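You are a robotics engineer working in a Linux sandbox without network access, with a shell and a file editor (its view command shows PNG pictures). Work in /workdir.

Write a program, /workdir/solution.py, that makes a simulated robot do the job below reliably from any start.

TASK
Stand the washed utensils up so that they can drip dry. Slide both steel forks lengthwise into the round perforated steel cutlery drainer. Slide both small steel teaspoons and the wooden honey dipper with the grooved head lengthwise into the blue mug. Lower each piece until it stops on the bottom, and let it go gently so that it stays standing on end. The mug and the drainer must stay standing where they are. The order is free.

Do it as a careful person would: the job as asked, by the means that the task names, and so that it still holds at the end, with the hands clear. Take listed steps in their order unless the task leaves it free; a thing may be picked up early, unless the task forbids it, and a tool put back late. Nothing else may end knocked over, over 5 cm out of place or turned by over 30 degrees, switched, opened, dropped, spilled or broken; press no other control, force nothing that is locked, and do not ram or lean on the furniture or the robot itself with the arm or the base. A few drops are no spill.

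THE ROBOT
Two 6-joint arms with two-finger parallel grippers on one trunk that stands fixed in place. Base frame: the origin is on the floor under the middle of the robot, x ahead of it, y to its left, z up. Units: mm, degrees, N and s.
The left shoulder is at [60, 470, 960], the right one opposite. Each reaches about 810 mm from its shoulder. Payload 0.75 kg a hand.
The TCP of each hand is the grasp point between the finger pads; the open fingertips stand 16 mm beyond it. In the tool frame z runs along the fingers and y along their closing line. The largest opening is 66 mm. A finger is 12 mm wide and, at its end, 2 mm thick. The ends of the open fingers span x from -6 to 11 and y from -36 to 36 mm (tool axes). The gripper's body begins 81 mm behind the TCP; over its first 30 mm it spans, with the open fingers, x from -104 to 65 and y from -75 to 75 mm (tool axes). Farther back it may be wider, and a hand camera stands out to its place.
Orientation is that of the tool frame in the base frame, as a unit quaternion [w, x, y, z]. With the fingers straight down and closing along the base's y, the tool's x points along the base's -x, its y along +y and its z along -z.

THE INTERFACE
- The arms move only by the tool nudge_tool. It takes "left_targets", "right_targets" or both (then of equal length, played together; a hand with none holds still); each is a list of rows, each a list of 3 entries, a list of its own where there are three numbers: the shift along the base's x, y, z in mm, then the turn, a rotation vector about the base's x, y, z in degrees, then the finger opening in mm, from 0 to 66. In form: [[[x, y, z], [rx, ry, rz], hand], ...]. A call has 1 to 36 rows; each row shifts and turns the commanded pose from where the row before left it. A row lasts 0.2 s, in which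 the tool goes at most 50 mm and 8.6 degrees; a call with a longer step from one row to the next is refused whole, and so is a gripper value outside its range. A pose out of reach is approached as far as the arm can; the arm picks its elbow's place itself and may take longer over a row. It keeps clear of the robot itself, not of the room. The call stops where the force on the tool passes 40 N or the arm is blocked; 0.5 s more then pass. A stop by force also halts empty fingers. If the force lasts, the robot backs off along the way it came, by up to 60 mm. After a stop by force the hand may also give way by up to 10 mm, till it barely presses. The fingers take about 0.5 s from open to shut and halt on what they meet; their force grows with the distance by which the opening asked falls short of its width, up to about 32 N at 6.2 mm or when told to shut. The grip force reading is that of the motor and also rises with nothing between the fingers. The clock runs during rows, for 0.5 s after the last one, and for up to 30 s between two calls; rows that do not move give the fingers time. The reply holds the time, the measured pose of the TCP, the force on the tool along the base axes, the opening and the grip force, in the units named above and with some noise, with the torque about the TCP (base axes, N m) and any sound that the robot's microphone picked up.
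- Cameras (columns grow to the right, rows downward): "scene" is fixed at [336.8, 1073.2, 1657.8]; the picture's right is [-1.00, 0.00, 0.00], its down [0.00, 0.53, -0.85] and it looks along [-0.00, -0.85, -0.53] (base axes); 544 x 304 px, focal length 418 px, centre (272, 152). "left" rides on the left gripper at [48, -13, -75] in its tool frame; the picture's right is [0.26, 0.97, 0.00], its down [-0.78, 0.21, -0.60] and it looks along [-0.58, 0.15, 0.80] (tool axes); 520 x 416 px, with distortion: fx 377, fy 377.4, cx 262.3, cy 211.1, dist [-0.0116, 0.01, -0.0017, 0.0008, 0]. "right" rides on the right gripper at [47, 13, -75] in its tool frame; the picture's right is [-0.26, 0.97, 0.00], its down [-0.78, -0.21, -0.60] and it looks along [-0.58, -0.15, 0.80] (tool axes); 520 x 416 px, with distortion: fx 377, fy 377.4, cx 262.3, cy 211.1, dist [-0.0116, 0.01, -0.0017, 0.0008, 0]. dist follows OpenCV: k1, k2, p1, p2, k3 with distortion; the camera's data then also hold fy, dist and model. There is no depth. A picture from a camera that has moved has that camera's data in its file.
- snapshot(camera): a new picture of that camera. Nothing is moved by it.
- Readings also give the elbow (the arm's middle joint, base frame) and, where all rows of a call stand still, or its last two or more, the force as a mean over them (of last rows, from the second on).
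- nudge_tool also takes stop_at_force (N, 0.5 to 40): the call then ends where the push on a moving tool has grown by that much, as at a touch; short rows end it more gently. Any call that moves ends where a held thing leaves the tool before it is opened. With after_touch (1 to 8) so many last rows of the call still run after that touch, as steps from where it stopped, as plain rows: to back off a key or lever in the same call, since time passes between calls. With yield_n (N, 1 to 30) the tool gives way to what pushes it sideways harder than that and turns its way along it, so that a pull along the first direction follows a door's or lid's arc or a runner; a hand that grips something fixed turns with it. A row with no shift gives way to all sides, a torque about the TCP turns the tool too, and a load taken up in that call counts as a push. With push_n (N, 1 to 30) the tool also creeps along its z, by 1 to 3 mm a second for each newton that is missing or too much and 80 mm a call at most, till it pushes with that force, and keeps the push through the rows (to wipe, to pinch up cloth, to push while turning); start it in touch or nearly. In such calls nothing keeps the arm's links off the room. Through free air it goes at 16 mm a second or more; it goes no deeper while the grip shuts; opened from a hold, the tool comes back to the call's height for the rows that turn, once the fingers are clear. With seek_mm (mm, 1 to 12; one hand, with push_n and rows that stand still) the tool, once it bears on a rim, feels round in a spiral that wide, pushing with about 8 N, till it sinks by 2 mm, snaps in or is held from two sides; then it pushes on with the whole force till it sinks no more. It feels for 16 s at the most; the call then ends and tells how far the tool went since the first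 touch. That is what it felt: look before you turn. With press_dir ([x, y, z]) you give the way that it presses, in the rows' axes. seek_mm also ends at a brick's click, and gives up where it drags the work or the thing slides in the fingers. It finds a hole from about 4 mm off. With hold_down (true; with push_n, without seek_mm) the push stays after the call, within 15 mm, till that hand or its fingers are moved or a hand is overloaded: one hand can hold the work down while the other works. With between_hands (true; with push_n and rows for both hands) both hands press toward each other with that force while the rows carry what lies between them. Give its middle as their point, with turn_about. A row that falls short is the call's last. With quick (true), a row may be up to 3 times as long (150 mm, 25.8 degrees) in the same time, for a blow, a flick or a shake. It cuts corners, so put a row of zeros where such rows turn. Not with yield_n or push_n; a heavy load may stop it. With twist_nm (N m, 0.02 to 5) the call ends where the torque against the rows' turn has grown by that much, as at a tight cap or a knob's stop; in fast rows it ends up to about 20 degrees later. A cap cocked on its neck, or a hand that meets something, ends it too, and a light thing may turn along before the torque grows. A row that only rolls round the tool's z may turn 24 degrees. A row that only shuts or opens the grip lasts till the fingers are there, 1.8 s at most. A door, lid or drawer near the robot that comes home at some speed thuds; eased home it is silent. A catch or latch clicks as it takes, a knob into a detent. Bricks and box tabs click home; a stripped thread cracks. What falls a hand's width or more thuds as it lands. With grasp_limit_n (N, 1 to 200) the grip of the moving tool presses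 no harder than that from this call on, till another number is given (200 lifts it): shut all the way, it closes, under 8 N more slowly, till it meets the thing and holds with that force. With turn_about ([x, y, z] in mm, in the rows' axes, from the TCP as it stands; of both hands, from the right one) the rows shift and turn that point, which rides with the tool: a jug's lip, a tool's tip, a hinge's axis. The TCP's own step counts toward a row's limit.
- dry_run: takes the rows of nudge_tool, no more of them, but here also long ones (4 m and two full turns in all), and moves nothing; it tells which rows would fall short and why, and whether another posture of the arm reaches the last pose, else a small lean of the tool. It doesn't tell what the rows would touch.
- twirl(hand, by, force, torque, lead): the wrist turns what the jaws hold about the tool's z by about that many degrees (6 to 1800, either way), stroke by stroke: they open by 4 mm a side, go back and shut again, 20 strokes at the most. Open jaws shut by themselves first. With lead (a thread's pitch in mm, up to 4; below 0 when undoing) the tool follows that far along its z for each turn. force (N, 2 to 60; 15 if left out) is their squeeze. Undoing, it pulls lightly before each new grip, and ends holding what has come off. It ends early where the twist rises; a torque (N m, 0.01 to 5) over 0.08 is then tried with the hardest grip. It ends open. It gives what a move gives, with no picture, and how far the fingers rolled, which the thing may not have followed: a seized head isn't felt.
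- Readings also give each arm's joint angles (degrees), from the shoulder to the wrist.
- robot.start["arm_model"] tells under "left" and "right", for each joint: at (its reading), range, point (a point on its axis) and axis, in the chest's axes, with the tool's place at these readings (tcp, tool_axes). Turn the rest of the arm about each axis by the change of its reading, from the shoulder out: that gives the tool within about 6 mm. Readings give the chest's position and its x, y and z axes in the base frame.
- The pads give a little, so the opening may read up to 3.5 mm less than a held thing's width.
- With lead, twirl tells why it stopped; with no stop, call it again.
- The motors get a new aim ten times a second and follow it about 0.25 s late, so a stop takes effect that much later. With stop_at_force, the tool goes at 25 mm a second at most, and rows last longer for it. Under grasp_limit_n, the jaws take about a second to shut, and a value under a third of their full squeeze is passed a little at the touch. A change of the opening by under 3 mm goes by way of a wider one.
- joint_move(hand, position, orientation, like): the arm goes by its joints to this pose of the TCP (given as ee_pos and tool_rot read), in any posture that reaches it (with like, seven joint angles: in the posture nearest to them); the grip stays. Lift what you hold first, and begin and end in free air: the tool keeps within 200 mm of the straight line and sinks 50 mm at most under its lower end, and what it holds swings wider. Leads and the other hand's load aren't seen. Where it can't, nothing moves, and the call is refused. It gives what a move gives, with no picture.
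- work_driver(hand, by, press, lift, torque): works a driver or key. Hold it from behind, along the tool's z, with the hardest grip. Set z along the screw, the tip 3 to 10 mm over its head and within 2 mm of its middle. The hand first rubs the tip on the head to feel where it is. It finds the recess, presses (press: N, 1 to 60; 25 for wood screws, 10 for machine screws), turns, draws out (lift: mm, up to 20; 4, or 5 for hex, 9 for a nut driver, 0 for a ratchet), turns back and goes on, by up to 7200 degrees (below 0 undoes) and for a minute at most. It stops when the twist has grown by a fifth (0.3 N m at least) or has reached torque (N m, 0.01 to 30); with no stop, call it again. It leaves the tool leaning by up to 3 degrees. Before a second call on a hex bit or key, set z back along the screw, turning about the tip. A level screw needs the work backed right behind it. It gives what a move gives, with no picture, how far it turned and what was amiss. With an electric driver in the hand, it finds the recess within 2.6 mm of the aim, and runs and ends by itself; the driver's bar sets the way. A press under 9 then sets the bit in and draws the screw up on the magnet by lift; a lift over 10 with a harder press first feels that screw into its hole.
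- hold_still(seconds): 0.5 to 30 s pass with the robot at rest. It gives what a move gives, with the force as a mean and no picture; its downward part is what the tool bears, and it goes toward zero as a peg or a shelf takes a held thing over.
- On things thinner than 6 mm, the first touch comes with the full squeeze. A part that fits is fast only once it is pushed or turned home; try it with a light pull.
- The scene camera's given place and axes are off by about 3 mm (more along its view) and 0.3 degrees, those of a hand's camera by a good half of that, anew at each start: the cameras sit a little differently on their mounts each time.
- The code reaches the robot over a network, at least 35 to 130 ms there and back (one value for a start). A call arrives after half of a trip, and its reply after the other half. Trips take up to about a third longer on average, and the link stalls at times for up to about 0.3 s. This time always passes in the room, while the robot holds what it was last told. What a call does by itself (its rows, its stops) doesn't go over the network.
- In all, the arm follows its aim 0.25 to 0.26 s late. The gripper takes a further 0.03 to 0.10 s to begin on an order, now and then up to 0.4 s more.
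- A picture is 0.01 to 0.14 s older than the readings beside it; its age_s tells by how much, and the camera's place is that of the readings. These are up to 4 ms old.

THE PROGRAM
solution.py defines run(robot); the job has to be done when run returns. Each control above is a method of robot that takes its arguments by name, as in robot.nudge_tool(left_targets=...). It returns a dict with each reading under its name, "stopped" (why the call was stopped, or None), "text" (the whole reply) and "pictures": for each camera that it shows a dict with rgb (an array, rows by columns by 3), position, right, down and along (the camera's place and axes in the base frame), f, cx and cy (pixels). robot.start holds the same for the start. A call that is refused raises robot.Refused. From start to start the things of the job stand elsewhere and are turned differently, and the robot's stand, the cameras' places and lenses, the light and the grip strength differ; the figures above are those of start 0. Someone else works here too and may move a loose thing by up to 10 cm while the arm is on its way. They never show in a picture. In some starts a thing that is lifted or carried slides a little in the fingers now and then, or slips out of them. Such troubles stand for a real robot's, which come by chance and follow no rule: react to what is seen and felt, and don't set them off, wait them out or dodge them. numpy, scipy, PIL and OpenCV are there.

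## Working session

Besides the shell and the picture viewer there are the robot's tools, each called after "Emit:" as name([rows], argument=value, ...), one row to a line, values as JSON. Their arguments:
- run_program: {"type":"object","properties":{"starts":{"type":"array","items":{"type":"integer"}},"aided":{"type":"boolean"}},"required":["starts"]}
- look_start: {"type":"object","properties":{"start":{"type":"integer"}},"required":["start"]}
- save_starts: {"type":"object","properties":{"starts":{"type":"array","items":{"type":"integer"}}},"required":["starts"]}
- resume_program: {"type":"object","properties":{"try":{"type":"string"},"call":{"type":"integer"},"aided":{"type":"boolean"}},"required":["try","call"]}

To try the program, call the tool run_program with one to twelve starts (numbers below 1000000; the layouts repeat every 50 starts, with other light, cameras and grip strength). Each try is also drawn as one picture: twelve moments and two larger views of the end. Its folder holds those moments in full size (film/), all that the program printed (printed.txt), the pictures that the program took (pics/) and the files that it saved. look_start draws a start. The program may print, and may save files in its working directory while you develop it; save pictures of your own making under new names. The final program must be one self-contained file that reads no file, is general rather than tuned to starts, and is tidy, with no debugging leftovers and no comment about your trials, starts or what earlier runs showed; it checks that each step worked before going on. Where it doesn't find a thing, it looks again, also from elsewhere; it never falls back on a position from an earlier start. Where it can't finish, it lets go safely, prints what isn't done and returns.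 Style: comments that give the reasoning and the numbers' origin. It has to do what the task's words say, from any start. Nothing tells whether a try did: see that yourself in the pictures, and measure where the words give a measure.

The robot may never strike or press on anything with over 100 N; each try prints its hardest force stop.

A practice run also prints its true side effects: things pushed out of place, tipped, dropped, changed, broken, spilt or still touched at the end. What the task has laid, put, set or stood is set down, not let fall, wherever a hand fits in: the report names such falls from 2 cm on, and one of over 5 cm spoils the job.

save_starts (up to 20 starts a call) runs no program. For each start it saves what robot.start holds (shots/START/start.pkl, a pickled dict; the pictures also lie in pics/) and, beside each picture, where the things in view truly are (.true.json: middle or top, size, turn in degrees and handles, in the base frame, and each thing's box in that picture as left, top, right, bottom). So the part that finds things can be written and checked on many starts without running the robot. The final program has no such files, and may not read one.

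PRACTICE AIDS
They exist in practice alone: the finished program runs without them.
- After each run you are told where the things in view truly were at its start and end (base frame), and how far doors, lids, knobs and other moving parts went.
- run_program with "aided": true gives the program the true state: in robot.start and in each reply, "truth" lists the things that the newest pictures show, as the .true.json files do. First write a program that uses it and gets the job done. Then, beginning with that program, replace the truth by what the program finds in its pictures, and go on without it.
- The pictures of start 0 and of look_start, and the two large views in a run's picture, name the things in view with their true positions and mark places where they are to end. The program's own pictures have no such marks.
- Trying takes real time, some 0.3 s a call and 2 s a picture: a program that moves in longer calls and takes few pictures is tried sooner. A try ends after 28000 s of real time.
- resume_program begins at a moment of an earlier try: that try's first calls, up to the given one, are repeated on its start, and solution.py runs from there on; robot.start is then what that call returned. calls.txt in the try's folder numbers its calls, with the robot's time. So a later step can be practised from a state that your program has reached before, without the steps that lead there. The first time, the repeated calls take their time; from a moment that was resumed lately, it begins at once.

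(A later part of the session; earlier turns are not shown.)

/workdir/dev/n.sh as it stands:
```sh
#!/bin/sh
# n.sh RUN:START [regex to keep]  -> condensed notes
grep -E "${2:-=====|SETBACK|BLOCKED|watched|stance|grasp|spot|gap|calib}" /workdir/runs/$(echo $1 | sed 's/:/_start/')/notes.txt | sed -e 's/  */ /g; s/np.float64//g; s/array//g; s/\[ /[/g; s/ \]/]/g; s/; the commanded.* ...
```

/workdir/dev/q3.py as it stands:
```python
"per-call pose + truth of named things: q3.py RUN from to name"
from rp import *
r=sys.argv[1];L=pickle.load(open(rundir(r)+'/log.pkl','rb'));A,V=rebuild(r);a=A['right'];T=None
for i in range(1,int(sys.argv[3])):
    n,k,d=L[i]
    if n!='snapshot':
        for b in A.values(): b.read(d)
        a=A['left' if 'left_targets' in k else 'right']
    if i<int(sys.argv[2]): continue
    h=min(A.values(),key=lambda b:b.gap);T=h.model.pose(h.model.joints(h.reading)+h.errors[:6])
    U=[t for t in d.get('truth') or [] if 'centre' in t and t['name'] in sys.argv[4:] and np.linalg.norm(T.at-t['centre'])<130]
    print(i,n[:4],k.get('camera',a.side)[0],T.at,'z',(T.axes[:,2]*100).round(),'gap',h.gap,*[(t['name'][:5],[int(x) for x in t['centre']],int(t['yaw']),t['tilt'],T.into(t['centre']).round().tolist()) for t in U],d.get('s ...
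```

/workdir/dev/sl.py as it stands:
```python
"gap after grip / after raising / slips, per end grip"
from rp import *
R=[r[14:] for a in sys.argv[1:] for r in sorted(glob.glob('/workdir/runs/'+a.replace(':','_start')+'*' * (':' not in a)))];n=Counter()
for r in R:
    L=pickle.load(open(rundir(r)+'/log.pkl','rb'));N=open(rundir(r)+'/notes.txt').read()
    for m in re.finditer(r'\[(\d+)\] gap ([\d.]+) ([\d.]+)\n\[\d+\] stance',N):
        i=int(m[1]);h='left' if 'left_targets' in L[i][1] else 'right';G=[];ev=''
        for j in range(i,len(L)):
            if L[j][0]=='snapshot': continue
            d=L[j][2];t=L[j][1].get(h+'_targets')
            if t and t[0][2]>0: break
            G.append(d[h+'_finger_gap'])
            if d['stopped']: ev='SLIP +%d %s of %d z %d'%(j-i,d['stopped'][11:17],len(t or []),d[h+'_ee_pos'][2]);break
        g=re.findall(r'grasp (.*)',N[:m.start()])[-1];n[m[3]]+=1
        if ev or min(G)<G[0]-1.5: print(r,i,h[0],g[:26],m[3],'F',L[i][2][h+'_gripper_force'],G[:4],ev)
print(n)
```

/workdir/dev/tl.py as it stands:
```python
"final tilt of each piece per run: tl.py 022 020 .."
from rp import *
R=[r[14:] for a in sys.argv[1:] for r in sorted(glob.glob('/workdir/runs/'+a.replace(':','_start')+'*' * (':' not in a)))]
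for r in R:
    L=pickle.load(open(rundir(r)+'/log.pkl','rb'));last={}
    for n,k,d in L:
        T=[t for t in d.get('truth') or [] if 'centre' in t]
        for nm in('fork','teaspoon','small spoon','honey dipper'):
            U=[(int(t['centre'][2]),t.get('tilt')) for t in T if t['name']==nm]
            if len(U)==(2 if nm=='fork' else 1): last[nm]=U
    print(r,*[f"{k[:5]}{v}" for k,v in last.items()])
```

Emit:
run_program(starts=[99,65,89,52,54,55,58,60], aided=true)

```text
start 99: the program ran to its end; ended at 852 s after 458 calls; force stops 0; side effects: none; picture: runs/030_start99/film.png
truly, at the start (base frame, mm): fork middle [288.0, -305.0, 911.0], turned 91.0 degrees; fork middle [351.0, -236.0, 911.0], turned -82.0 degrees; teaspoon middle [305.0, 97.0, 907.0], turned 150.0 degrees; small spoon middle [359.0, 234.0, 902.0], turned 0.0 degrees; honey dipper middle [419.0, -228.0, 909.0], turned 0.0 degrees; mug middle [311.0, -59.0, 947.0], turned 96.0 degrees; black plate middle [469.0, 21.0, 1168.0], turned -80.0 degrees; drinking glass middle [505.0, -53.0, 1034.0], turned -89.0 degrees; drinking glass middle [541.0, 113.0, 1034.0], turned -10.0 degrees; deep bowl middle [570.0, 38.0, 1158.0], turned -77.0 degrees; drinking glass middle [573.0, -41.0, 1034.0], turned -69.0 degrees; bamboo dish rack middle [601.0, 44.0, 1021.0], turned -80.0 degrees; flowered plate middle [617.0, 47.0, 1183.0], turned -77.0 degrees; cutlery drainer middle [560.0, -179.0, 967.0], turned -72.0 degrees; grey-rimmed plate middle [645.0, 56.0, 1158.0], turned -78.0 degrees; drinking glass middle [642.0, -29.0, 1034.0], turned -51.0 degrees
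truly, at the end (base frame, mm): fork middle [514.0, -176.0, 1001.0], turned 0.0 degrees; cutlery drainer top [560.0, -178.0, 903.0], turned -90.0 degrees; fork middle [554.0, -224.0, 1000.0], turned 84.0 degrees; teaspoon middle [340.0, -89.0, 975.0], turned 115.0 degrees; small spoon middle [299.0, -83.0, 964.0], turned -54.0 degrees; honey dipper middle [311.0, -106.0, 985.0], turned 18.0 degrees; black plate middle [469.0, 21.0, 1168.0], turned -80.0 degrees; dish cloth middle [567.0, -314.0, 910.0], its own corners [[466.0, -270.0, 903.0], [474.0, -368.0, 912.0], [664.0, -330.0, 919.0], [662.0, -284.0, 903.0]], 39% lying open; mug middle [311.0, -59.0, 947.0], turned 96.0 degrees; cutlery drainer middle [560.0, -179.0, 967.0], turned -72.0 degrees; deep bowl middle [570.0, 38.0, 1158.0], turned -77.0 degrees; drinking glass middle [505.0, -53.0, 1034.0], turned -89.0 degrees; tap spout middle [649.0, -656.0, 1189.0], turned to 0.0 degrees (shut -15.0, open 50.0); flowered plate middle [617.0, 47.0, 1183.0], turned -77.0 degrees; nylon fork middle [649.0, -164.0, 998.0], turned -21.0 degrees
truly, parts that move: tap spout turns from -15 (shut) to 50 (open) degrees: 0 at the start, 0 to 0 on the way, 0 at the end
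All five pieces were stood up.

start 65: the program ran to its end; ended at 1041 s after 585 calls; force stops 0; side effects: none; picture: runs/030_start65/film.png
truly, at the start (base frame, mm): fork middle [395.0, -230.0, 911.0], turned -90.0 degrees; fork middle [466.0, -233.0, 911.0], turned 83.0 degrees; teaspoon middle [418.0, 91.0, 907.0], turned 104.0 degrees; small spoon middle [459.0, 284.0, 902.0], turned 0.0 degrees; honey dipper middle [519.0, -178.0, 909.0], turned 0.0 degrees; mug middle [425.0, -52.0, 947.0], turned 168.0 degrees; black plate middle [569.0, 71.0, 1168.0], turned -80.0 degrees; drinking glass middle [605.0, -3.0, 1034.0], turned -89.0 degrees; drinking glass middle [641.0, 163.0, 1034.0], turned -10.0 degrees; cutlery drainer middle [660.0, -129.0, 967.0], turned -72.0 degrees; drinking glass middle [673.0, 9.0, 1034.0], turned -69.0 degrees; deep bowl middle [670.0, 88.0, 1158.0], turned -77.0 degrees; dish cloth middle [667.0, -264.0, 910.0], its own corners [[566.0, -220.0, 903.0], [574.0, -318.0, 912.0], [764.0, -280.0, 919.0], [762.0, -234.0, 903.0]], 39% lying open; bamboo dish rack middle [701.0, 94.0, 1021.0], turned -80.0 degrees; flowered plate middle [717.0, 97.0, 1183.0], turned -77.0 degrees
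truly, at the end (base frame, mm): fork middle [657.0, -174.0, 1000.0], turned 78.0 degrees; fork middle [616.0, -133.0, 999.0], turned 22.0 degrees; teaspoon middle [426.0, -75.0, 974.0], turned 54.0 degrees; small spoon middle [444.0, -85.0, 975.0], turned 2.0 degrees; honey dipper middle [468.0, -42.0, 984.0], turned -10.0 degrees; black plate middle [569.0, 71.0, 1168.0], turned -80.0 degrees; drinking glass middle [641.0, 163.0, 1034.0], turned -10.0 degrees; mug middle [425.0, -51.0, 947.0], turned 168.0 degrees
truly, parts that move: tap spout turns from -15 (shut) to 50 (open) degrees: 0 at the start, 0 to 0 on the way, 0 at the end; pan cupboard door turns from 0 (shut) to 92 (open) degrees: 0 at the start, 0 to 0 on the way, 0 at the end
Setback: the fork is no longer where it was seen.
Setback: the honey dipper is no longer where it was seen.
A fork was set down in the drainer, but does not show plainly there.
A teaspoon was set down in the mug, but does not show plainly there.
All five pieces were stood up.

start 89: the program ran to its end; ended at 1063 s after 607 calls; force stops 0; side effects: none; picture: runs/030_start89/film.png
truly, at the start (base frame, mm): fork middle [282.0, -308.0, 911.0], turned -84.0 degrees; fork middle [371.0, -287.0, 911.0], turned -98.0 degrees; teaspoon middle [300.0, 85.0, 907.0], turned -100.0 degrees; small spoon middle [359.0, 234.0, 902.0], turned 0.0 degrees; honey dipper middle [419.0, -228.0, 909.0], turned 0.0 degrees; mug middle [284.0, -101.0, 947.0], turned 89.0 degrees; drinking glass middle [505.0, -53.0, 1034.0], turned -89.0 degrees; black plate middle [469.0, 21.0, 1168.0], turned -80.0 degrees; cutlery drainer middle [519.0, -201.0, 967.0], turned -175.0 degrees; dish cloth middle [567.0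, -314.0, 910.0], its own corners [[466.0, -270.0, 903.0], [474.0, -368.0, 912.0], [664.0, -330.0, 919.0], [662.0, -284.0, 903.0]], 39% lying open; deep bowl middle [570.0, 38.0, 1158.0], turned -77.0 degrees; nylon fork middle [649.0, -164.0, 998.0], turned -21.0 degrees; flowered plate middle [617.0, 47.0, 1183.0], turned -77.0 degrees; deep nylon spoon middle [687.0, -148.0, 1021.0], turned -61.0 degrees; bamboo dish rack middle [601.0, 44.0, 1021.0], turned -80.0 degrees; utensil pot middle [659.0, -138.0, 963.0], turned -90.0 degrees
truly, at the end (base frame, mm): fork middle [518.0, -249.0, 1001.0], turned 99.0 degrees; fork middle [490.0, -236.0, 1000.0], turned 59.0 degrees; teaspoon middle [310.0, -111.0, 975.0], turned -167.0 degrees; mug top [284.0, -119.0, 907.0], turned 89.0 degrees; small spoon middle [284.0, -145.0, 972.0], turned -4.0 degrees; honey dipper middle [272.0, -92.0, 985.0], turned -4.0 degrees; drinking glass middle [541.0, 113.0, 1034.0], turned -10.0 degrees; black plate middle [469.0, 21.0, 1168.0], turned -80.0 degrees; cutlery drainer middle [519.0, -201.0, 967.0], turned -175.0 degrees; mug middle [284.0, -101.0, 947.0], turned 89.0 degrees; dish cloth middle [567.0, -314.0, 910.0], its own corners [[466.0, -270.0, 903.0], [474.0, -368.0, 912.0], [664.0, -330.0, 919.0], [662.0, -284.0, 903.0]], 39% lying open; deep bowl middle [570.0, 38.0, 1158.0], turned -77.0 degrees; tap spout middle [649.0, -656.0, 1189.0], turned to 0.0 degrees (shut -15.0, open 50.0); drinking glass middle [505.0, -53.0, 1034.0], turned -89.0 degrees; flowered plate middle [617.0, 47.0, 1183.0], turned -77.0 degrees; nylon fork middle [649.0, -164.0, 998.0], turned -21.0 degrees
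truly, parts that move: tap spout turns from -15 (shut) to 50 (open) degrees: 0 at the start, 0 to 0 on the way, 0 at the end
Setback: the right arm was stopped: stopped in row 10 (right hand): the held thing left the tool; the commanded pose is now the measured one.
A fork was set down in the drainer, but does not show plainly there.
All five pieces were stood up.

start 52: the program ran to its end; ended at 949 s after 522 calls; force stops 0; side effects: none; picture: runs/030_start52/film.png
truly, at the start (base frame, mm): fork middle [395.0, -230.0, 911.0], turned -90.0 degrees; fork middle [449.0, -172.0, 911.0], turned -81.0 degrees; teaspoon middle [389.0, 245.0, 907.0], turned -101.0 degrees; small spoon middle [459.0, 284.0, 902.0], turned 0.0 degrees; honey dipper middle [519.0, -178.0, 909.0], turned 0.0 degrees; mug middle [425.0, -5.0, 947.0], turned 168.0 degrees; black plate middle [569.0, 71.0, 1168.0], turned -80.0 degrees; drinking glass middle [605.0, -3.0, 1034.0], turned -89.0 degrees; drinking glass middle [641.0, 163.0, 1034.0], turned -10.0 degrees; cutlery drainer middle [660.0, -129.0, 967.0], turned -72.0 degrees; deep bowl middle [670.0, 88.0, 1158.0], turned -77.0 degrees; drinking glass middle [673.0, 9.0, 1034.0], turned -69.0 degrees; dish cloth middle [667.0, -264.0, 910.0], its own corners [[566.0, -220.0, 903.0], [574.0, -317.0, 912.0], [764.0, -280.0, 919.0], [762.0, -234.0, 903.0]], 39% lying open; bamboo dish rack middle [701.0, 94.0, 1021.0], turned -80.0 degrees; flowered plate middle [717.0, 97.0, 1183.0], turned -77.0 degrees; nylon fork middle [750.0, -114.0, 998.0], turned -21.0 degrees
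truly, at the end (base frame, mm): fork middle [660.0, -120.0, 983.0], turned -92.0 degrees; fork middle [671.0, -125.0, 983.0], turned 158.0 degrees; teaspoon middle [470.0, -6.0, 975.0], turned -174.0 degrees; small spoon middle [445.0, -40.0, 976.0], turned 7.0 degrees; honey dipper middle [427.0, 15.0, 984.0], turned -30.0 degrees; black plate middle [569.0, 71.0, 1168.0], turned -80.0 degrees; drinking glass middle [641.0, 163.0, 1034.0], turned -10.0 degrees; mug middle [425.0, -5.0, 947.0], turned 168.0 degrees
truly, parts that move: tap spout turns from -15 (shut) to 50 (open) degrees: 0 at the start, 0 to 0 on the way, 0 at the end
Setback: the right arm was stopped: stopped in row 12 (right hand): the held thing left the tool; the commanded pose is now the measured one.
Not done: a fork was not seen standing in the drainer.
A fork was set down in the drainer, but does not show plainly there.

start 54: the program ran to its end; ended at 857 s after 449 calls; force stops 0; side effects: none; picture: runs/030_start54/film.png
truly, at the start (base frame, mm): fork middle [359.0, -290.0, 911.0], turned 87.0 degrees; fork middle [405.0, -280.0, 911.0], turned -90.0 degrees; teaspoon middle [328.0, 213.0, 907.0], turned -108.0 degrees; small spoon middle [409.0, 234.0, 902.0], turned 0.0 degrees; honey dipper middle [469.0, -228.0, 909.0], turned 0.0 degrees; mug middle [365.0, -79.0, 947.0], turned -178.0 degrees; black plate middle [519.0, 21.0, 1168.0], turned -80.0 degrees; drinking glass middle [555.0, -53.0, 1034.0], turned -89.0 degrees; drinking glass middle [591.0, 113.0, 1034.0], turned -10.0 degrees; deep bowl middle [620.0, 38.0, 1158.0], turned -77.0 degrees; cutlery drainer middle [591.0, -203.0, 967.0], turned -92.0 degrees; drinking glass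 middle [623.0, -41.0, 1034.0], turned -69.0 degrees; bamboo dish rack middle [651.0, 44.0, 1021.0], turned -80.0 degrees; flowered plate middle [667.0, 47.0, 1183.0], turned -77.0 degrees; dish cloth middle [617.0, -314.0, 910.0], its own corners [[516.0, -270.0, 903.0], [524.0, -367.0, 912.0], [714.0, -330.0, 919.0], [712.0, -284.0, 903.0]], 39% lying open; grey-rimmed plate middle [695.0, 56.0, 1158.0], turned -78.0 degrees
truly, at the end (base frame, mm): fork middle [548.0, -201.0, 999.0], turned -13.0 degrees; fork middle [597.0, -246.0, 1000.0], turned 83.0 degrees; teaspoon middle [379.0, -96.0, 967.0], turned 134.0 degrees; small spoon middle [378.0, -87.0, 963.0], turned 3.0 degrees; honey dipper middle [408.0, -94.0, 986.0], turned -135.0 degrees; black plate middle [519.0, 21.0, 1168.0], turned -80.0 degrees; mug middle [365.0, -79.0, 947.0], turned -179.0 degrees; cutlery drainer middle [591.0, -203.0, 967.0], turned -92.0 degrees; dish cloth middle [617.0, -314.0, 910.0], its own corners [[516.0, -270.0, 903.0], [524.0, -367.0, 912.0], [714.0, -330.0, 919.0], [712.0, -284.0, 903.0]], 39% lying open
Setback: the teaspoon has slipped out of the fingers.
All five pieces were stood up.

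start 55: the program ran to its end; ended at 820 s after 455 calls; force stops 0; side effects: none; picture: runs/030_start55/film.png
truly, at the start (base frame, mm): fork middle [351.0, -206.0, 911.0], turned 87.0 degrees; cutlery drainer top [570.0, -144.0, 903.0], turned 152.0 degrees; fork middle [405.0, -230.0, 911.0], turned -90.0 degrees; teaspoon middle [337.0, 238.0, 907.0], turned 93.0 degrees; small spoon middle [409.0, 284.0, 902.0], turned 0.0 degrees; honey dipper middle [469.0, -178.0, 909.0], turned 0.0 degrees; mug middle [372.0, -16.0, 947.0], turned -2.0 degrees; black plate middle [519.0, 71.0, 1168.0], turned -80.0 degrees; drinking glass middle [555.0, -3.0, 1034.0], turned -89.0 degrees; cutlery drainer middle [569.0, -144.0, 967.0], turned 170.0 degrees; drinking glass middle [591.0, 163.0, 1034.0], turned -10.0 degrees; drinking glass middle [623.0, 9.0, 1034.0], turned -69.0 degrees; dish cloth middle [617.0, -264.0, 910.0], its own corners [[516.0, -220.0, 903.0], [524.0, -317.0, 912.0], [714.0, -280.0, 919.0], [712.0, -234.0, 903.0]], 39% lying open; bamboo dish rack middle [651.0, 94.0, 1021.0], turned -80.0 degrees; drinking glass middle [692.0, 22.0, 1034.0], turned -51.0 degrees; utensil pot middle [709.0, -88.0, 963.0], turned -90.0 degrees
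truly, at the end (base frame, mm): fork middle [524.0, -138.0, 1000.0], turned -13.0 degrees; fork middle [568.0, -190.0, 1001.0], turned 83.0 degrees; teaspoon middle [357.0, -44.0, 975.0], turned 95.0 degrees; mug top [354.0, -15.0, 907.0], turned -2.0 degrees; small spoon middle [366.0, -32.0, 969.0], turned 39.0 degrees; honey dipper middle [326.0, -22.0, 985.0], turned -29.0 degrees; black plate middle [519.0, 71.0, 1168.0], turned -80.0 degrees; cutlery drainer middle [569.0, -144.0, 967.0], turned 170.0 degrees; dish cloth middle [617.0, -264.0, 910.0], its own corners [[516.0, -220.0, 903.0], [524.0, -317.0, 912.0], [714.0, -280.0, 919.0], [712.0, -234.0, 903.0]], 39% lying open; mug middle [372.0, -16.0, 947.0], turned -2.0 degrees
truly, parts that move: pan cupboard door turns from 0 (shut) to 92 (open) degrees: 0 at the start, 0 to 0 on the way, 0 at the end; tap spout turns from -15 (shut) to 50 (open) degrees: 0 at the start, 0 to 0 on the way, 0 at the end
A fork was set down in the drainer, but does not show plainly there.
A teaspoon was set down in the mug, but does not show plainly there.
All five pieces were stood up.

start 58: the program ran to its end; ended at 935 s after 468 calls; force stops 0; side effects: none; picture: runs/030_start58/film.png
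truly, at the start (base frame, mm): fork middle [291.0, -193.0, 911.0], turned -86.0 degrees; fork middle [355.0, -230.0, 911.0], turned -90.0 degrees; teaspoon middle [303.0, 140.0, 907.0], turned -169.0 degrees; mug top [327.0, 28.0, 907.0], turned -92.0 degrees; small spoon middle [359.0, 284.0, 902.0], turned 0.0 degrees; honey dipper middle [419.0, -178.0, 909.0], turned 0.0 degrees; mug middle [327.0, 10.0, 947.0], turned -92.0 degrees; black plate middle [469.0, 71.0, 1168.0], turned -80.0 degrees; drinking glass middle [505.0, -3.0, 1034.0], turned -89.0 degrees; drinking glass middle [541.0, 163.0, 1034.0], turned -10.0 degrees; drinking glass middle [573.0, 9.0, 1034.0], turned -69.0 degrees; cutlery drainer middle [560.0, -129.0, 967.0], turned -72.0 degrees; bamboo dish rack middle [601.0, 94.0, 1021.0], turned -80.0 degrees; drinking glass middle [642.0, 21.0, 1034.0], turned -51.0 degrees; dish cloth middle [567.0, -264.0, 910.0], its own corners [[466.0, -220.0, 903.0], [474.0, -318.0, 912.0], [664.0, -280.0, 919.0], [662.0, -234.0, 903.0]], 39% lying open; utensil pot middle [659.0, -88.0, 963.0], turned -90.0 degrees
truly, at the end (base frame, mm): fork middle [555.0, -173.0, 999.0], turned 83.0 degrees; fork middle [518.0, -136.0, 999.0], turned 23.0 degrees; teaspoon middle [342.0, 52.0, 975.0], turned -121.0 degrees; mug top [327.0, 28.0, 907.0], turned -92.0 degrees; small spoon middle [329.0, -1.0, 974.0], turned 7.0 degrees; honey dipper middle [316.0, 55.0, 985.0], turned -52.0 degrees; black plate middle [469.0, 71.0, 1168.0], turned -80.0 degrees; dish cloth middle [567.0, -264.0, 910.0], its own corners [[466.0, -220.0, 903.0], [474.0, -318.0, 912.0], [664.0, -280.0, 919.0], [662.0, -234.0, 903.0]], 39% lying open; mug middle [327.0, 10.0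, 947.0], turned -92.0 degrees; bamboo dish rack middle [601.0, 94.0, 1021.0], turned -80.0 degrees; drinking glass middle [505.0, -3.0, 1034.0], turned -89.0 degrees; cutlery drainer middle [560.0, -129.0, 967.0], turned -72.0 degrees; white soup plate middle [516.0, -595.0, 845.0], turned -90.0 degrees
truly, parts that move: pan cupboard door turns from 0 (shut) to 92 (open) degrees: 0 at the start, 0 to 0 on the way, 0 at the end; tap spout turns from -15 (shut) to 50 (open) degrees: 0 at the start, 0 to 0 on the way, 0 at the end
A fork was set down in the drainer, but does not show plainly there.
All five pieces were stood up.

start 60: the program ran to its end; ended at 754 s after 381 calls; force stops 0; side effects: none; picture: runs/030_start60/film.png
truly, at the start (base frame, mm): fork middle [286.0, -327.0, 911.0], turned -78.0 degrees; fork middle [355.0, -330.0, 911.0], turned -90.0 degrees; teaspoon middle [263.0, 141.0, 907.0], turned -91.0 degrees; small spoon middle [359.0, 184.0, 902.0], turned 0.0 degrees; honey dipper middle [419.0, -278.0, 909.0], turned 0.0 degrees; mug middle [305.0, -137.0, 947.0], turned 20.0 degrees; black plate middle [469.0, -29.0, 1168.0], turned -80.0 degrees; drinking glass middle [505.0, -103.0, 1034.0], turned -89.0 degrees; cutlery drainer middle [560.0, -229.0, 967.0], turned -72.0 degrees; drinking glass middle [573.0, -91.0, 1034.0], turned -69.0 degrees; dish cloth middle [567.0, -364.0, 910.0], its own corners [[466.0, -320.0, 903.0], [474.0, -417.0, 912.0], [664.0, -380.0, 919.0], [662.0, -334.0, 903.0]], 39% lying open; nylon fork middle [650.0, -214.0, 998.0], turned -21.0 degrees
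truly, at the end (base frame, mm): fork middle [563.0, -273.0, 1000.0], turned 96.0 degrees; fork middle [521.0, -245.0, 999.0], turned 28.0 degrees; teaspoon middle [308.0, -126.0, 975.0], turned -132.0 degrees; small spoon middle [283.0, -171.0, 973.0], turned -5.0 degrees; honey dipper middle [263.0, -127.0, 985.0], turned -77.0 degrees; mug middle [305.0, -137.0, 947.0], turned 20.0 degrees; dish cloth middle [567.0, -364.0, 910.0], its own corners [[466.0, -320.0, 903.0], [474.0, -417.0, 912.0], [664.0, -380.0, 919.0], [662.0, -334.0, 903.0]], 39% lying open; cutlery drainer middle [560.0, -229.0, 967.0], turned -72.0 degrees; drinking glass middle [505.0, -103.0, 1034.0], turned -89.0 degrees; drinking glass middle [541.0, 63.0, 1034.0], turned -10.0 degrees; black plate middle [469.0, -29.0, 1168.0], turned -80.0 degrees; nylon fork middle [650.0, -214.0, 998.0], turned -21.0 degrees; drinking glass middle [573.0, -91.0, 1034.0], turned -69.0 degrees
All five pieces were stood up.
```

```bash
cd /workdir; cd dev; python3 tl.py 030; python3 relf.py 030; python3 sl.py 030; python3 cl.py 030; python3 ev.py 030_start52 | cut -c1-200 | head; ./n.sh 030:52 'stance|watched|inspected|down' 200 | head -40
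```

```text
030_start52 fork[(983, 58), (983, 59)] teasp[(975, 81)] small[(976, 170)] honey[(984, 166)]
030_start54 fork[(999, 110), (1000, 109)] teasp[(967, 63)] small[(963, 144)] honey[(986, 171)]
030_start55 fork[(1000, 108), (1001, 106)] teasp[(975, 79)] small[(969, 153)] honey[(985, 168)]
030_start58 fork[(999, 110), (999, 111)] teasp[(975, 81)] small[(974, 164)] honey[(985, 168)]
030_start60 fork[(1000, 109), (999, 111)] teasp[(975, 86)] small[(973, 162)] honey[(985, 169)]
030_start65 fork[(1000, 108), (999, 110)] teasp[(974, 77)] small[(975, 167)] honey[(984, 165)]
030_start89 fork[(1001, 104), (1000, 108)] teasp[(975, 79)] small[(972, 159)] honey[(985, 168)]
030_start99 fork[(1001, 105), (1000, 108)] teasp[(975, 79)] small[(964, 146)] honey[(985, 170)]
030_start52 0 99 72 180 0 9 [ -6.9 -21.2   0. ] 29.05 493.02 15.13 13 t 105 +70:[14, 68, -10] t67 +71:[-2, -16, -7] t58
Counter({'180/9': 7, '180/12': 3, '150/12': 2, '210/9': 1})
030_start52 167 r fork 20 0 0 24.14 0.0 10.76 F 22.0 [10.8, 10.8, 0.0] SLIP +2 row 12 of 12 z 1260
030_start54 208 l teaspoon 14 0 0 67.0 0.0 8.45 F 32.4 [8.0, 8.0, 8.0, 8.0] 
030_start89 176 r fork 20 0 0 20.27 0.0 10.76 F 33.1 [10.6, 0.0] SLIP +1 row 10 of 15 z 1032
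Counter({'10.76': 14, '8.45': 8, '8.7': 8, '7.4': 8, '10.63': 3})
030_start52 [   7 -135] 926.0 0.0 (30.5, 97, -37, [-47, -128])
030_start54 [  26 -111] 926.0 0.0 (28.6, 167, -16, [-6, -140])
030_start55 [  48 -120] 926.0 0.0 (28.9, 167, -22, [-9, -146])
030_start58 [   7 -135] 926.0 0.0 (25.9, 173, 15, [-89, -75])
030_start60 [   7 -135] 926.0 0.0 (27.2, 101, -41, [12, -131])
030_start65 [   7 -135] 926.0 1.0 (23.1, 101, -28, [-48, -119])
030_start89 [  48 -113] 926.0 0.0 (28.0, 103, -20, [2, -140])
030_start99 [   7 -135] 926.0 0.0 (30.9, 202, -37, [-18, -143])
030_start52
   129 225.9 MOVED fork 26 [ 452. -171.  937.] -81.0 1 hands [8, 608]
   130 227.7 MOVED fork 46 [ 418. -205.  942.] -81.0 1 hands [8, 628]
   131 229.3 MOVED fork 18 [ 418. -206.  924.] -81.0 1 hands [8, 637]
   133 231.3 MOVED fork 6 [ 418. -206.  918.] -81.0 1 hands [8, 640]
   135 233.3 MOVED fork 4 [ 418. -206.  914.] -81.0 1 hands [8, 641]
   168 278.5 in hand fork [-87.4   5.5   5.2] -> [-84.4   4.1  22.7] gap 10.8
   169 282.7 stopped in row 12 (right hand): the held thing left the tool; the commanded pose is now the measured one
   310 521.9 in hand small spoon [-54.  -10.2   7.2] -> [-56.3  -3.6  20.2] gap 8.5
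   327 567.8 in hand small spoon [-56.4  -7.3  13.8] -> [-58.3  -7.1  15.8] gap 8.5
[43] inspected drainer [655.4 -123.2 1034.1] None []
[68] stance -1 0 180 0 9 [-22.3 0. 0.] 29.05 513.56 16.17 31.54 4.19
[68] stance 1 72 180 0 12 [-4.7 -14.5 0.] 35.26 491.36 14.75 14.59 3.48
[69] stance 1.0 72 180 0 12 [-4.7 -14.5 0.] 35.26 491.36 14.75 14.59 2.99
[81] watched 2 [-1.3 3.1 -0.] 0.36 [3.7 -0. -5.8]
[81] stance 1.0 72 180 0 9 [-6.9 -21.2 0.] 29.05 493.02 15.13 13.01 3.15
[83] down 172 [0.8 -0.3 -6.7]
[84] down 154 [-1.5 -0.2 1.8]
[85] down 140 [-1.2 -0.2 2.2]
[86] down 128 [-0.8 -1.5 1.7]
[87] down 112 [-1.3 -0.2 0.2]
[88] down 45 [-1.6 1.2 -0.8]
[89] down 25 [-1.3 -0.5 1.4]
[90] down 12 [-0.5 -0.1 -1.2]
[105] inspected drainer [655.6 -123.3 1033.6] None [('fork', 0.26, ([-12.5, -30.7, -39.3]))]
[167] stance -1 0 180 -8 9 [-21.9 6.1 0.] 26.35 12.67 16.8 29.55 2.19
[167] stance 1 48 150 -8 12 [-14.5 1.6 0.] 28.47 6.52 11.39 18.85 5.18
[168] stance 1.0 48 150 -8 12 [-14.5 1.6 0.] 28.47 6.52 11.39 18.85 4.71
[175] inspected drainer [654.5 -123. 1033.8] None [('fork', 0.18, ([39.8, -0.4, -35.1])), ('fork', 0.15, ([5.5, 30.4, -46.1]))]
[218] inspected mug [435.3 -4.8 999.5] 170.0 []
[244] stance -1 -24 60 0 15 [6.3 4.6 0.] 7.5 465.9 11.82 23.24 3.45
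[244] stance 1 -72 0 0 12 [3.8 -11.6 0.] 11.36 481.09 13.5 16.54 1.37
[245] stance -1.0 -24 60 0 15 [6.3 4.6 0.] 7.5 465.9 11.82 23.24 3.16
[255] watched 2 [1.1 -0.8 -0.] 0.3 [0.7 -0. -7.5]
[255] stance -1.0 -36 30 8 15 [8.3 3. 0.] 7.99 456.18 11.23 7.02 3.19
[257] down 130 [-0.4 -0.1 0.4]
[258] down 112 [0. 0.8 0.5]
[259] down 98 [1. 0.5 -0.5]
[260] down 86 [-0.4 -0.6 0.6]
[261] down 70 [-1.7 0.8 0.6]
[262] down 45 [-0.4 0.4 -0.8]
[263] down 25 [-1.2 0.5 0.2]
[264] down 12 [-0. 0.5 0.6]
[281] inspected mug [436.1 -3.9 994.5] 170.0 [('teaspoon', 0.26, ([26.3, 2.9, -21.3]))]
[309] stance -1 -36 60 16 15 [2.2 9.4 0.] 6.44 5.01 13.79 9.81 6.51
[309] stance 1 -84 0 -8 9 [-2.6 -12.8 0.] 9.91 1.51 7.21 32.17 5.99
[310] stance 1.0 -84 0 -8 9 [-2.6 -12.8 0.] 9.91 1.51 7.21 32.17 5.68
[322] watched 2 [0. 0.2 -0.] 0.3 [1.2 -0. -2.6]
[322] stance 1.0 -84 0 0 9 [1.3 -12.7 0.] 12.16 1.77 4.54 32.67 7.42
[324] down 130 [-1.2 1.5 0.2]
```

```bash
cd /workdir/dev; cat rel.py | head -30; python3 rel.py 026 027 030 2>&1 | cut -c1-200 | head -60
```

```text
"what each piece does at its release and later: rel.py 022 ..."
from rp import *
R=[r[14:] for a in sys.argv[1:] for r in sorted(glob.glob('/workdir/runs/'+a.replace(':','_start')+'*' * (':' not in a)))]
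for r in R:
    L=pickle.load(open(rundir(r)+'/log.pkl','rb'));N=open(rundir(r)+'/notes.txt').read()
    ST=[(int(a),b) for a,b in re.findall(r'\[(\d+)\] stance \S+ (.*)',N)]
    for nm in('teaspoon','small spoon','honey dipper'):
        S=[]
        for i,(n,k,d) in enumerate(L):
            for t in d.get('truth') or []:
                if t['name']==nm and 'centre' in t: S.append((i,np.array(t['centre'],float)))
        hi=[j for j,(i,c) in enumerate(S) if c[2]>1020]
        if not hi or S[-1][1][2]<940: continue
        S=S[hi[-1]:];i0=S[0][0]
        rel=next(i for i in range(i0,len(L)) if L[i][0]=='nudge_tool' and list(L[i][1].values())[0][-1][2]>1)
        c0=[c for i,c in S if i<rel][-1];ev=[];c=c0
        for i,cc in S:
            if i>=rel and np.linalg.norm(cc-c)>5: ev.append(f"+{i-rel}:{np.int32(cc-c).tolist()}");c=cc
        if np.linalg.norm(c-c0)>9: print(r,nm[:5],rel,[b for a,b in ST if a<rel][-1][:48],'|',*ev)
026_start43 honey 327 72 90 -8 9 [-11.    7.7   0. ] 6.5 0.56 12.17 10 | +2:[-10, -15, -1]
026_start51 honey 329 -12 120 -8 9 [-0.3 13.6  0. ] 6.31 1.89 20.2 23. | +0:[-11, 1, -2]
026_start53 small 263 -72 60 16 15 [7.3 6.3 0. ] 6.44 2.72 10.04 20.12 | +0:[-22, -15, -13]
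026_start81 teasp 200 -36 30 0 12 [12.8 -1.3  0. ] 6.63 458.52 12.74 1 | +0:[-2, -16, -1]
026_start82 teasp 292 -72 60 16 15 [8.2 6.1 0. ] 5.53 4.52 10.27 17.68 | +0:[-17, -28, -4] +65:[-10, 3, 0]
026_start82 small 210 -84 0 0 15 [ 0.4 -3.4  0. ] 17.02 484.04 9.41 23 | +147:[-11, -3, -1]
026_start9 honey 368 72 90 -8 9 [-11.    7.7   0. ] 6.5 2.41 8.44 19. | +2:[-8, -12, -1]
026_start99 small 277 -84 300 -16 15 [-9.2  2.8  0. ] 6.44 497.75 7.94 | +199:[6, -8, -1] +200:[17, -6, -2]
027_start65 teasp 338 -96 330 -16 19 [-6.8  3.8  0. ] 9.32 0.58 9.49 2 | +0:[9, 6, -6] +80:[8, 0, -3] +107:[-8, 8, 1]
027_start65 small 251 -72 0 -16 15 [-6.6 -4.6  0. ] 11.07 490.34 7.66  | +0:[4, -4, -1] +195:[0, 13, -9]
027_start73 teasp 355 -24 30 8 15 [7.5 4.7 0. ] 7.99 4.28 17.54 24.35  | +0:[3, -13, -2]
027_start97 honey 352 12 30 8 9 [ 6.8 11.4  0. ] 6.77 4.83 9.02 45.49  | +0:[7, -37, -6] +1:[-4, -4, 0]
027_start99 small 263 -84 300 -16 15 [-9.2  2.8  0. ] 6.44 497.75 2.07 | +87:[17, 2, -13] +198:[6, -4, 1]
027_start99 honey 497 96 30 16 9 [-13.2   5.1   0. ] 6.21 -2.09 2.17 2 | +0:[13, 13, -2]
030_start54 teasp 223 -36 0 0 15 [ 6.1 -4.4  0. ] 14.07 465.21 10.96 1 | +0:[-24, 14, -32] +93:[-9, -8, 1] +94:[-11, -1, 3] +106:[10, 2, -3]
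030_start54 small 329 -84 0 0 15 [ 0.4 -3.4  0. ] 17.02 -2.02 6.13 21. | +0:[-4, 12, -10]
030_start89 small 388 -96 60 8 15 [ 7.6 -0.7  0. ] 7.38 462.35 9.32 29 | +54:[-6, -8, -1] +55:[-6, -4, -1] +56:[-10, -1, -1]
030_start99 small 272 -84 300 -16 15 [-9.2  2.8  0. ] 6.44 497.75 4.38 | +102:[7, 0, -7] +166:[2, 4, -3]
```

```bash
cd /workdir/dev; ./n.sh 030:54 '.' 200 | sed -n '/\[18[0-9]\] =====/,/\[33[0-9]\]/p' | grep -v fits | grep -v looked | head -60; python3 q3.py 030:54 207 226 teaspoon | cut -c1-200
```

```text
207 nudg l [340.  264.4 915.3] z [  -0.   -0. -100.] gap 12.8 ('teasp', [325, 214, 907], -105, 5, [-53.0, -0.0, 8.0]) 
208 nudg l [338.7 265.1 915.4] z [  -1.    0. -100.] gap 8.0 ('teasp', [325, 214, 907], -105, 5, [-53.0, 1.0, 8.0]) 
209 nudg l [ 393.1  142.4 1065.5] z [97. 22. -5.] gap 8.0 ('teasp', [400, 145, 1012], -153, 88, [-53.0, -1.0, 10.0]) 
210 nudg l [ 402.8  -99.6 1174.2] z [ 79. -58. -17.] gap 8.0 ('teasp', [403, -99, 1121], 154, 80, [-52.0, -1.0, 9.0]) 
211 nudg r [ 403.2 -100.1 1175. ] z [ 79. -58. -17.] gap 8.0 ('teasp', [403, -99, 1122], 154, 81, [-52.0, -1.0, 8.0]) 
212 snap r [ 403.2 -100.1 1175. ] z [ 79. -58. -17.] gap 8.0 ('teasp', [403, -100, 1122], 155, 81, [-52.0, -1.0, 9.0]) 
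213 nudg l [ 385.7  -85.  1190.6] z [ 80. -58. -16.] gap 8.0 ('teasp', [387, -84, 1137], 148, 81, [-53.0, -1.0, 9.0]) 
214 snap r [ 385.7  -85.  1190.6] z [ 80. -58. -16.] gap 8.0 ('teasp', [387, -84, 1137], 148, 81, [-53.0, -1.0, 9.0]) 
215 nudg r [ 385.3  -84.7 1190.5] z [ 80. -58. -16.] gap 8.0 ('teasp', [386, -84, 1137], 148, 81, [-53.0, -1.0, 9.0]) 
216 snap r [ 385.3  -84.7 1190.5] z [ 80. -58. -16.] gap 8.0 ('teasp', [386, -84, 1137], 148, 81, [-53.0, -1.0, 9.0]) 
217 nudg l [ 401.5  -91.9 1183. ] z [ 80. -58. -16.] gap 8.0 ('teasp', [402, -91, 1129], 151, 81, [-53.0, -1.0, 8.0]) 
218 snap r [ 401.5  -91.9 1183. ] z [ 80. -58. -16.] gap 8.0 ('teasp', [402, -91, 1129], 151, 81, [-53.0, -1.0, 8.0]) 
219 nudg r [ 401.9  -92.3 1183.7] z [ 80. -58. -15.] gap 8.0 ('teasp', [403, -92, 1130], 152, 82, [-53.0, -1.0, 9.0]) 
220 nudg l [ 402.   -91.9 1178.4] z [ 80. -57. -18.] gap 8.0 ('teasp', [402, -90, 1125], 150, 80, [-53.0, -2.0, 9.0]) 
221 nudg l [ 399.2  -94.5 1156.5] z [ 79. -58. -19.] gap 8.0 ('teasp', [399, -93, 1103], 149, 80, [-53.0, -1.0, 9.0]) 
222 nudg l [ 400.1  -92.3 1139.2] z [ 79. -58. -19.] gap 0.0 
223 nudg l [ 400.2  -92.  1138.1] z [ 79. -58. -19.] gap 24.0 
224 nudg l [ 400.3  -92.  1137.9] z [ 79. -58. -19.] gap 24.0 
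225 nudg l [ 298.8 -399.4 1179.8] z [  9.  51. -86.] gap 65.6 
```

```bash
cd /workdir/dev; python3 tl.py 022 023 025 026 027 | cut -c1-120
```

```text
022_start31 fork[(1000, 108), (999, 111)] teasp[(974, 85)] small[(974, 165)] honey[(985, 168)]
022_start32 fork[(999, 81), (1000, 109)] teasp[(971, 69)] small[(973, 161)] honey[(985, 169)]
022_start34 fork[(1000, 109), (998, 114)] teasp[(974, 76)] small[(974, 163)] honey[(985, 169)]
022_start35 fork[(1000, 108), (995, 74)] teasp[(972, 72)] small[(963, 144)] honey[(985, 167)]
022_start36 fork[(1001, 106), (997, 115)] teasp[(973, 76)] small[(974, 164)] honey[(985, 170)]
022_start37 fork[(1000, 107), (1000, 107)] teasp[(975, 80)] small[(974, 163)] honey[(983, 161)]
022_start38 fork[(1001, 104), (1000, 109)] teasp[(976, 82)] small[(974, 165)] honey[(984, 164)]
022_start39 fork[(999, 112), (999, 110)] teasp[(973, 73)] small[(975, 164)] honey[(985, 167)]
023_start23 fork[(1000, 108), (997, 76)] teasp[(974, 74)] small[(973, 162)] honey[(985, 170)]
023_start29 fork[(1000, 108), (992, 68)] teasp[(970, 68)] small[(972, 160)] honey[(985, 168)]
023_start40 fork[(999, 111), (1000, 108)] teasp[(974, 80)] small[(973, 162)] honey[(985, 166)]
023_start41 fork[(1000, 109), (1001, 106)] teasp[(974, 76)] small[(975, 166)] honey[(985, 169)]
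023_start42 fork[(984, 59), (997, 114)] teasp[(974, 76)] small[(972, 160)] honey[(984, 165)]
023_start43 fork[(983, 59), (999, 79)] teasp[(973, 72)] small[(962, 143)] honey[(985, 169)]
023_start45 fork[(1000, 108), (997, 116)] teasp[(8, 33)] small[(973, 161)] honey[(985, 170)]
023_start46 fork[(999, 111), (999, 81)] teasp[(975, 80)] small[(963, 144)] honey[(985, 169)]
023_start48 fork[(1001, 106), (999, 112)] teasp[(971, 70)] small[(973, 161)] honey[(985, 170)]
025_start2 fork[(1001, 104), (1000, 109)] teasp[(974, 77)] small[(975, 167)] honey[(984, 165)]
025_start20 fork[(1000, 108), (983, 59)] teasp[(976, 82)] small[(974, 163)] honey[(985, 169)]
025_start43 fork[(1001, 105), (999, 110)] teasp[(974, 76)] small[(902, 89)] honey[(909, 86)]
025_start44 fork[(999, 110), (1000, 109)] teasp[(972, 70)] small[(974, 165)] honey[(984, 166)]
025_start45 fork[(999, 112), (999, 111)] teasp[(975, 84)] small[(973, 163)] honey[(985, 166)]
025_start46 fork[(1000, 109), (999, 110)] teasp[(973, 81)] small[(973, 158)] honey[(984, 165)]
025_start49 fork[(991, 68), (1000, 107)] teasp[(975, 80)] small[(974, 164)] honey[(985, 167)]
025_start9 fork[(912, 8), (911, 0)] teasp[(907, 0)] small[(902, 89)] honey[(909, 86)]
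026_start43 fork[(1001, 106), (999, 111)] teasp[(974, 75)] small[(973, 161)] honey[(984, 163)]
026_start51 fork[(999, 110), (1000, 108)] teasp[(975, 78)] small[(974, 164)] honey[(984, 165)]
026_start53 fork[(1000, 109), (1001, 104)] teasp[(974, 76)] small[(963, 144)] honey[(985, 168)]
026_start81 fork[(1000, 109), (1000, 108)] teasp[(974, 76)] small[(974, 162)] honey[(985, 167)]
026_start82 fork[(999, 111), (1000, 109)] teasp[(970, 73)] small[(973, 162)] honey[(985, 166)]
026_start9 fork[(1000, 107), (1000, 107)] teasp[(975, 87)] small[(974, 164)] honey[(984, 165)]
026_start94 fork[(1000, 107), (1000, 108)] teasp[(975, 80)] small[(973, 162)] honey[(986, 171)]
026_start99 fork[(983, 58), (1000, 108)] teasp[(974, 76)] small[(971, 157)] honey[(985, 167)]
027_start57 fork[(1001, 104), (1000, 108)] teasp[(908, 176)] small[(974, 165)] honey[(985, 169)]
027_start62 fork[(1000, 108), (999, 111)] teasp[(975, 81)] small[(974, 166)] honey[(985, 169)]
027_start65 fork[(995, 73), (1000, 107)] teasp[(966, 60)] small[(963, 144)] honey[(984, 166)]
027_start73 fork[(1000, 108), (1000, 107)] teasp[(973, 74)] small[(973, 162)] honey[(985, 169)]
027_start83 fork[(1000, 108), (1000, 108)] teasp[(975, 80)] small[(974, 163)] honey[(985, 167)]
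027_start89 fork[(999, 110), (984, 59)] teasp[(976, 85)] small[(974, 163)] honey[(985, 168)]
027_start97 fork[(999, 111), (1001, 105)] teasp[(975, 78)] small[(972, 160)] honey[(980, 154)]
027_start99 fork[(984, 60), (1000, 109)] teasp[(975, 77)] small[(962, 143)] honey[(984, 164)]
```

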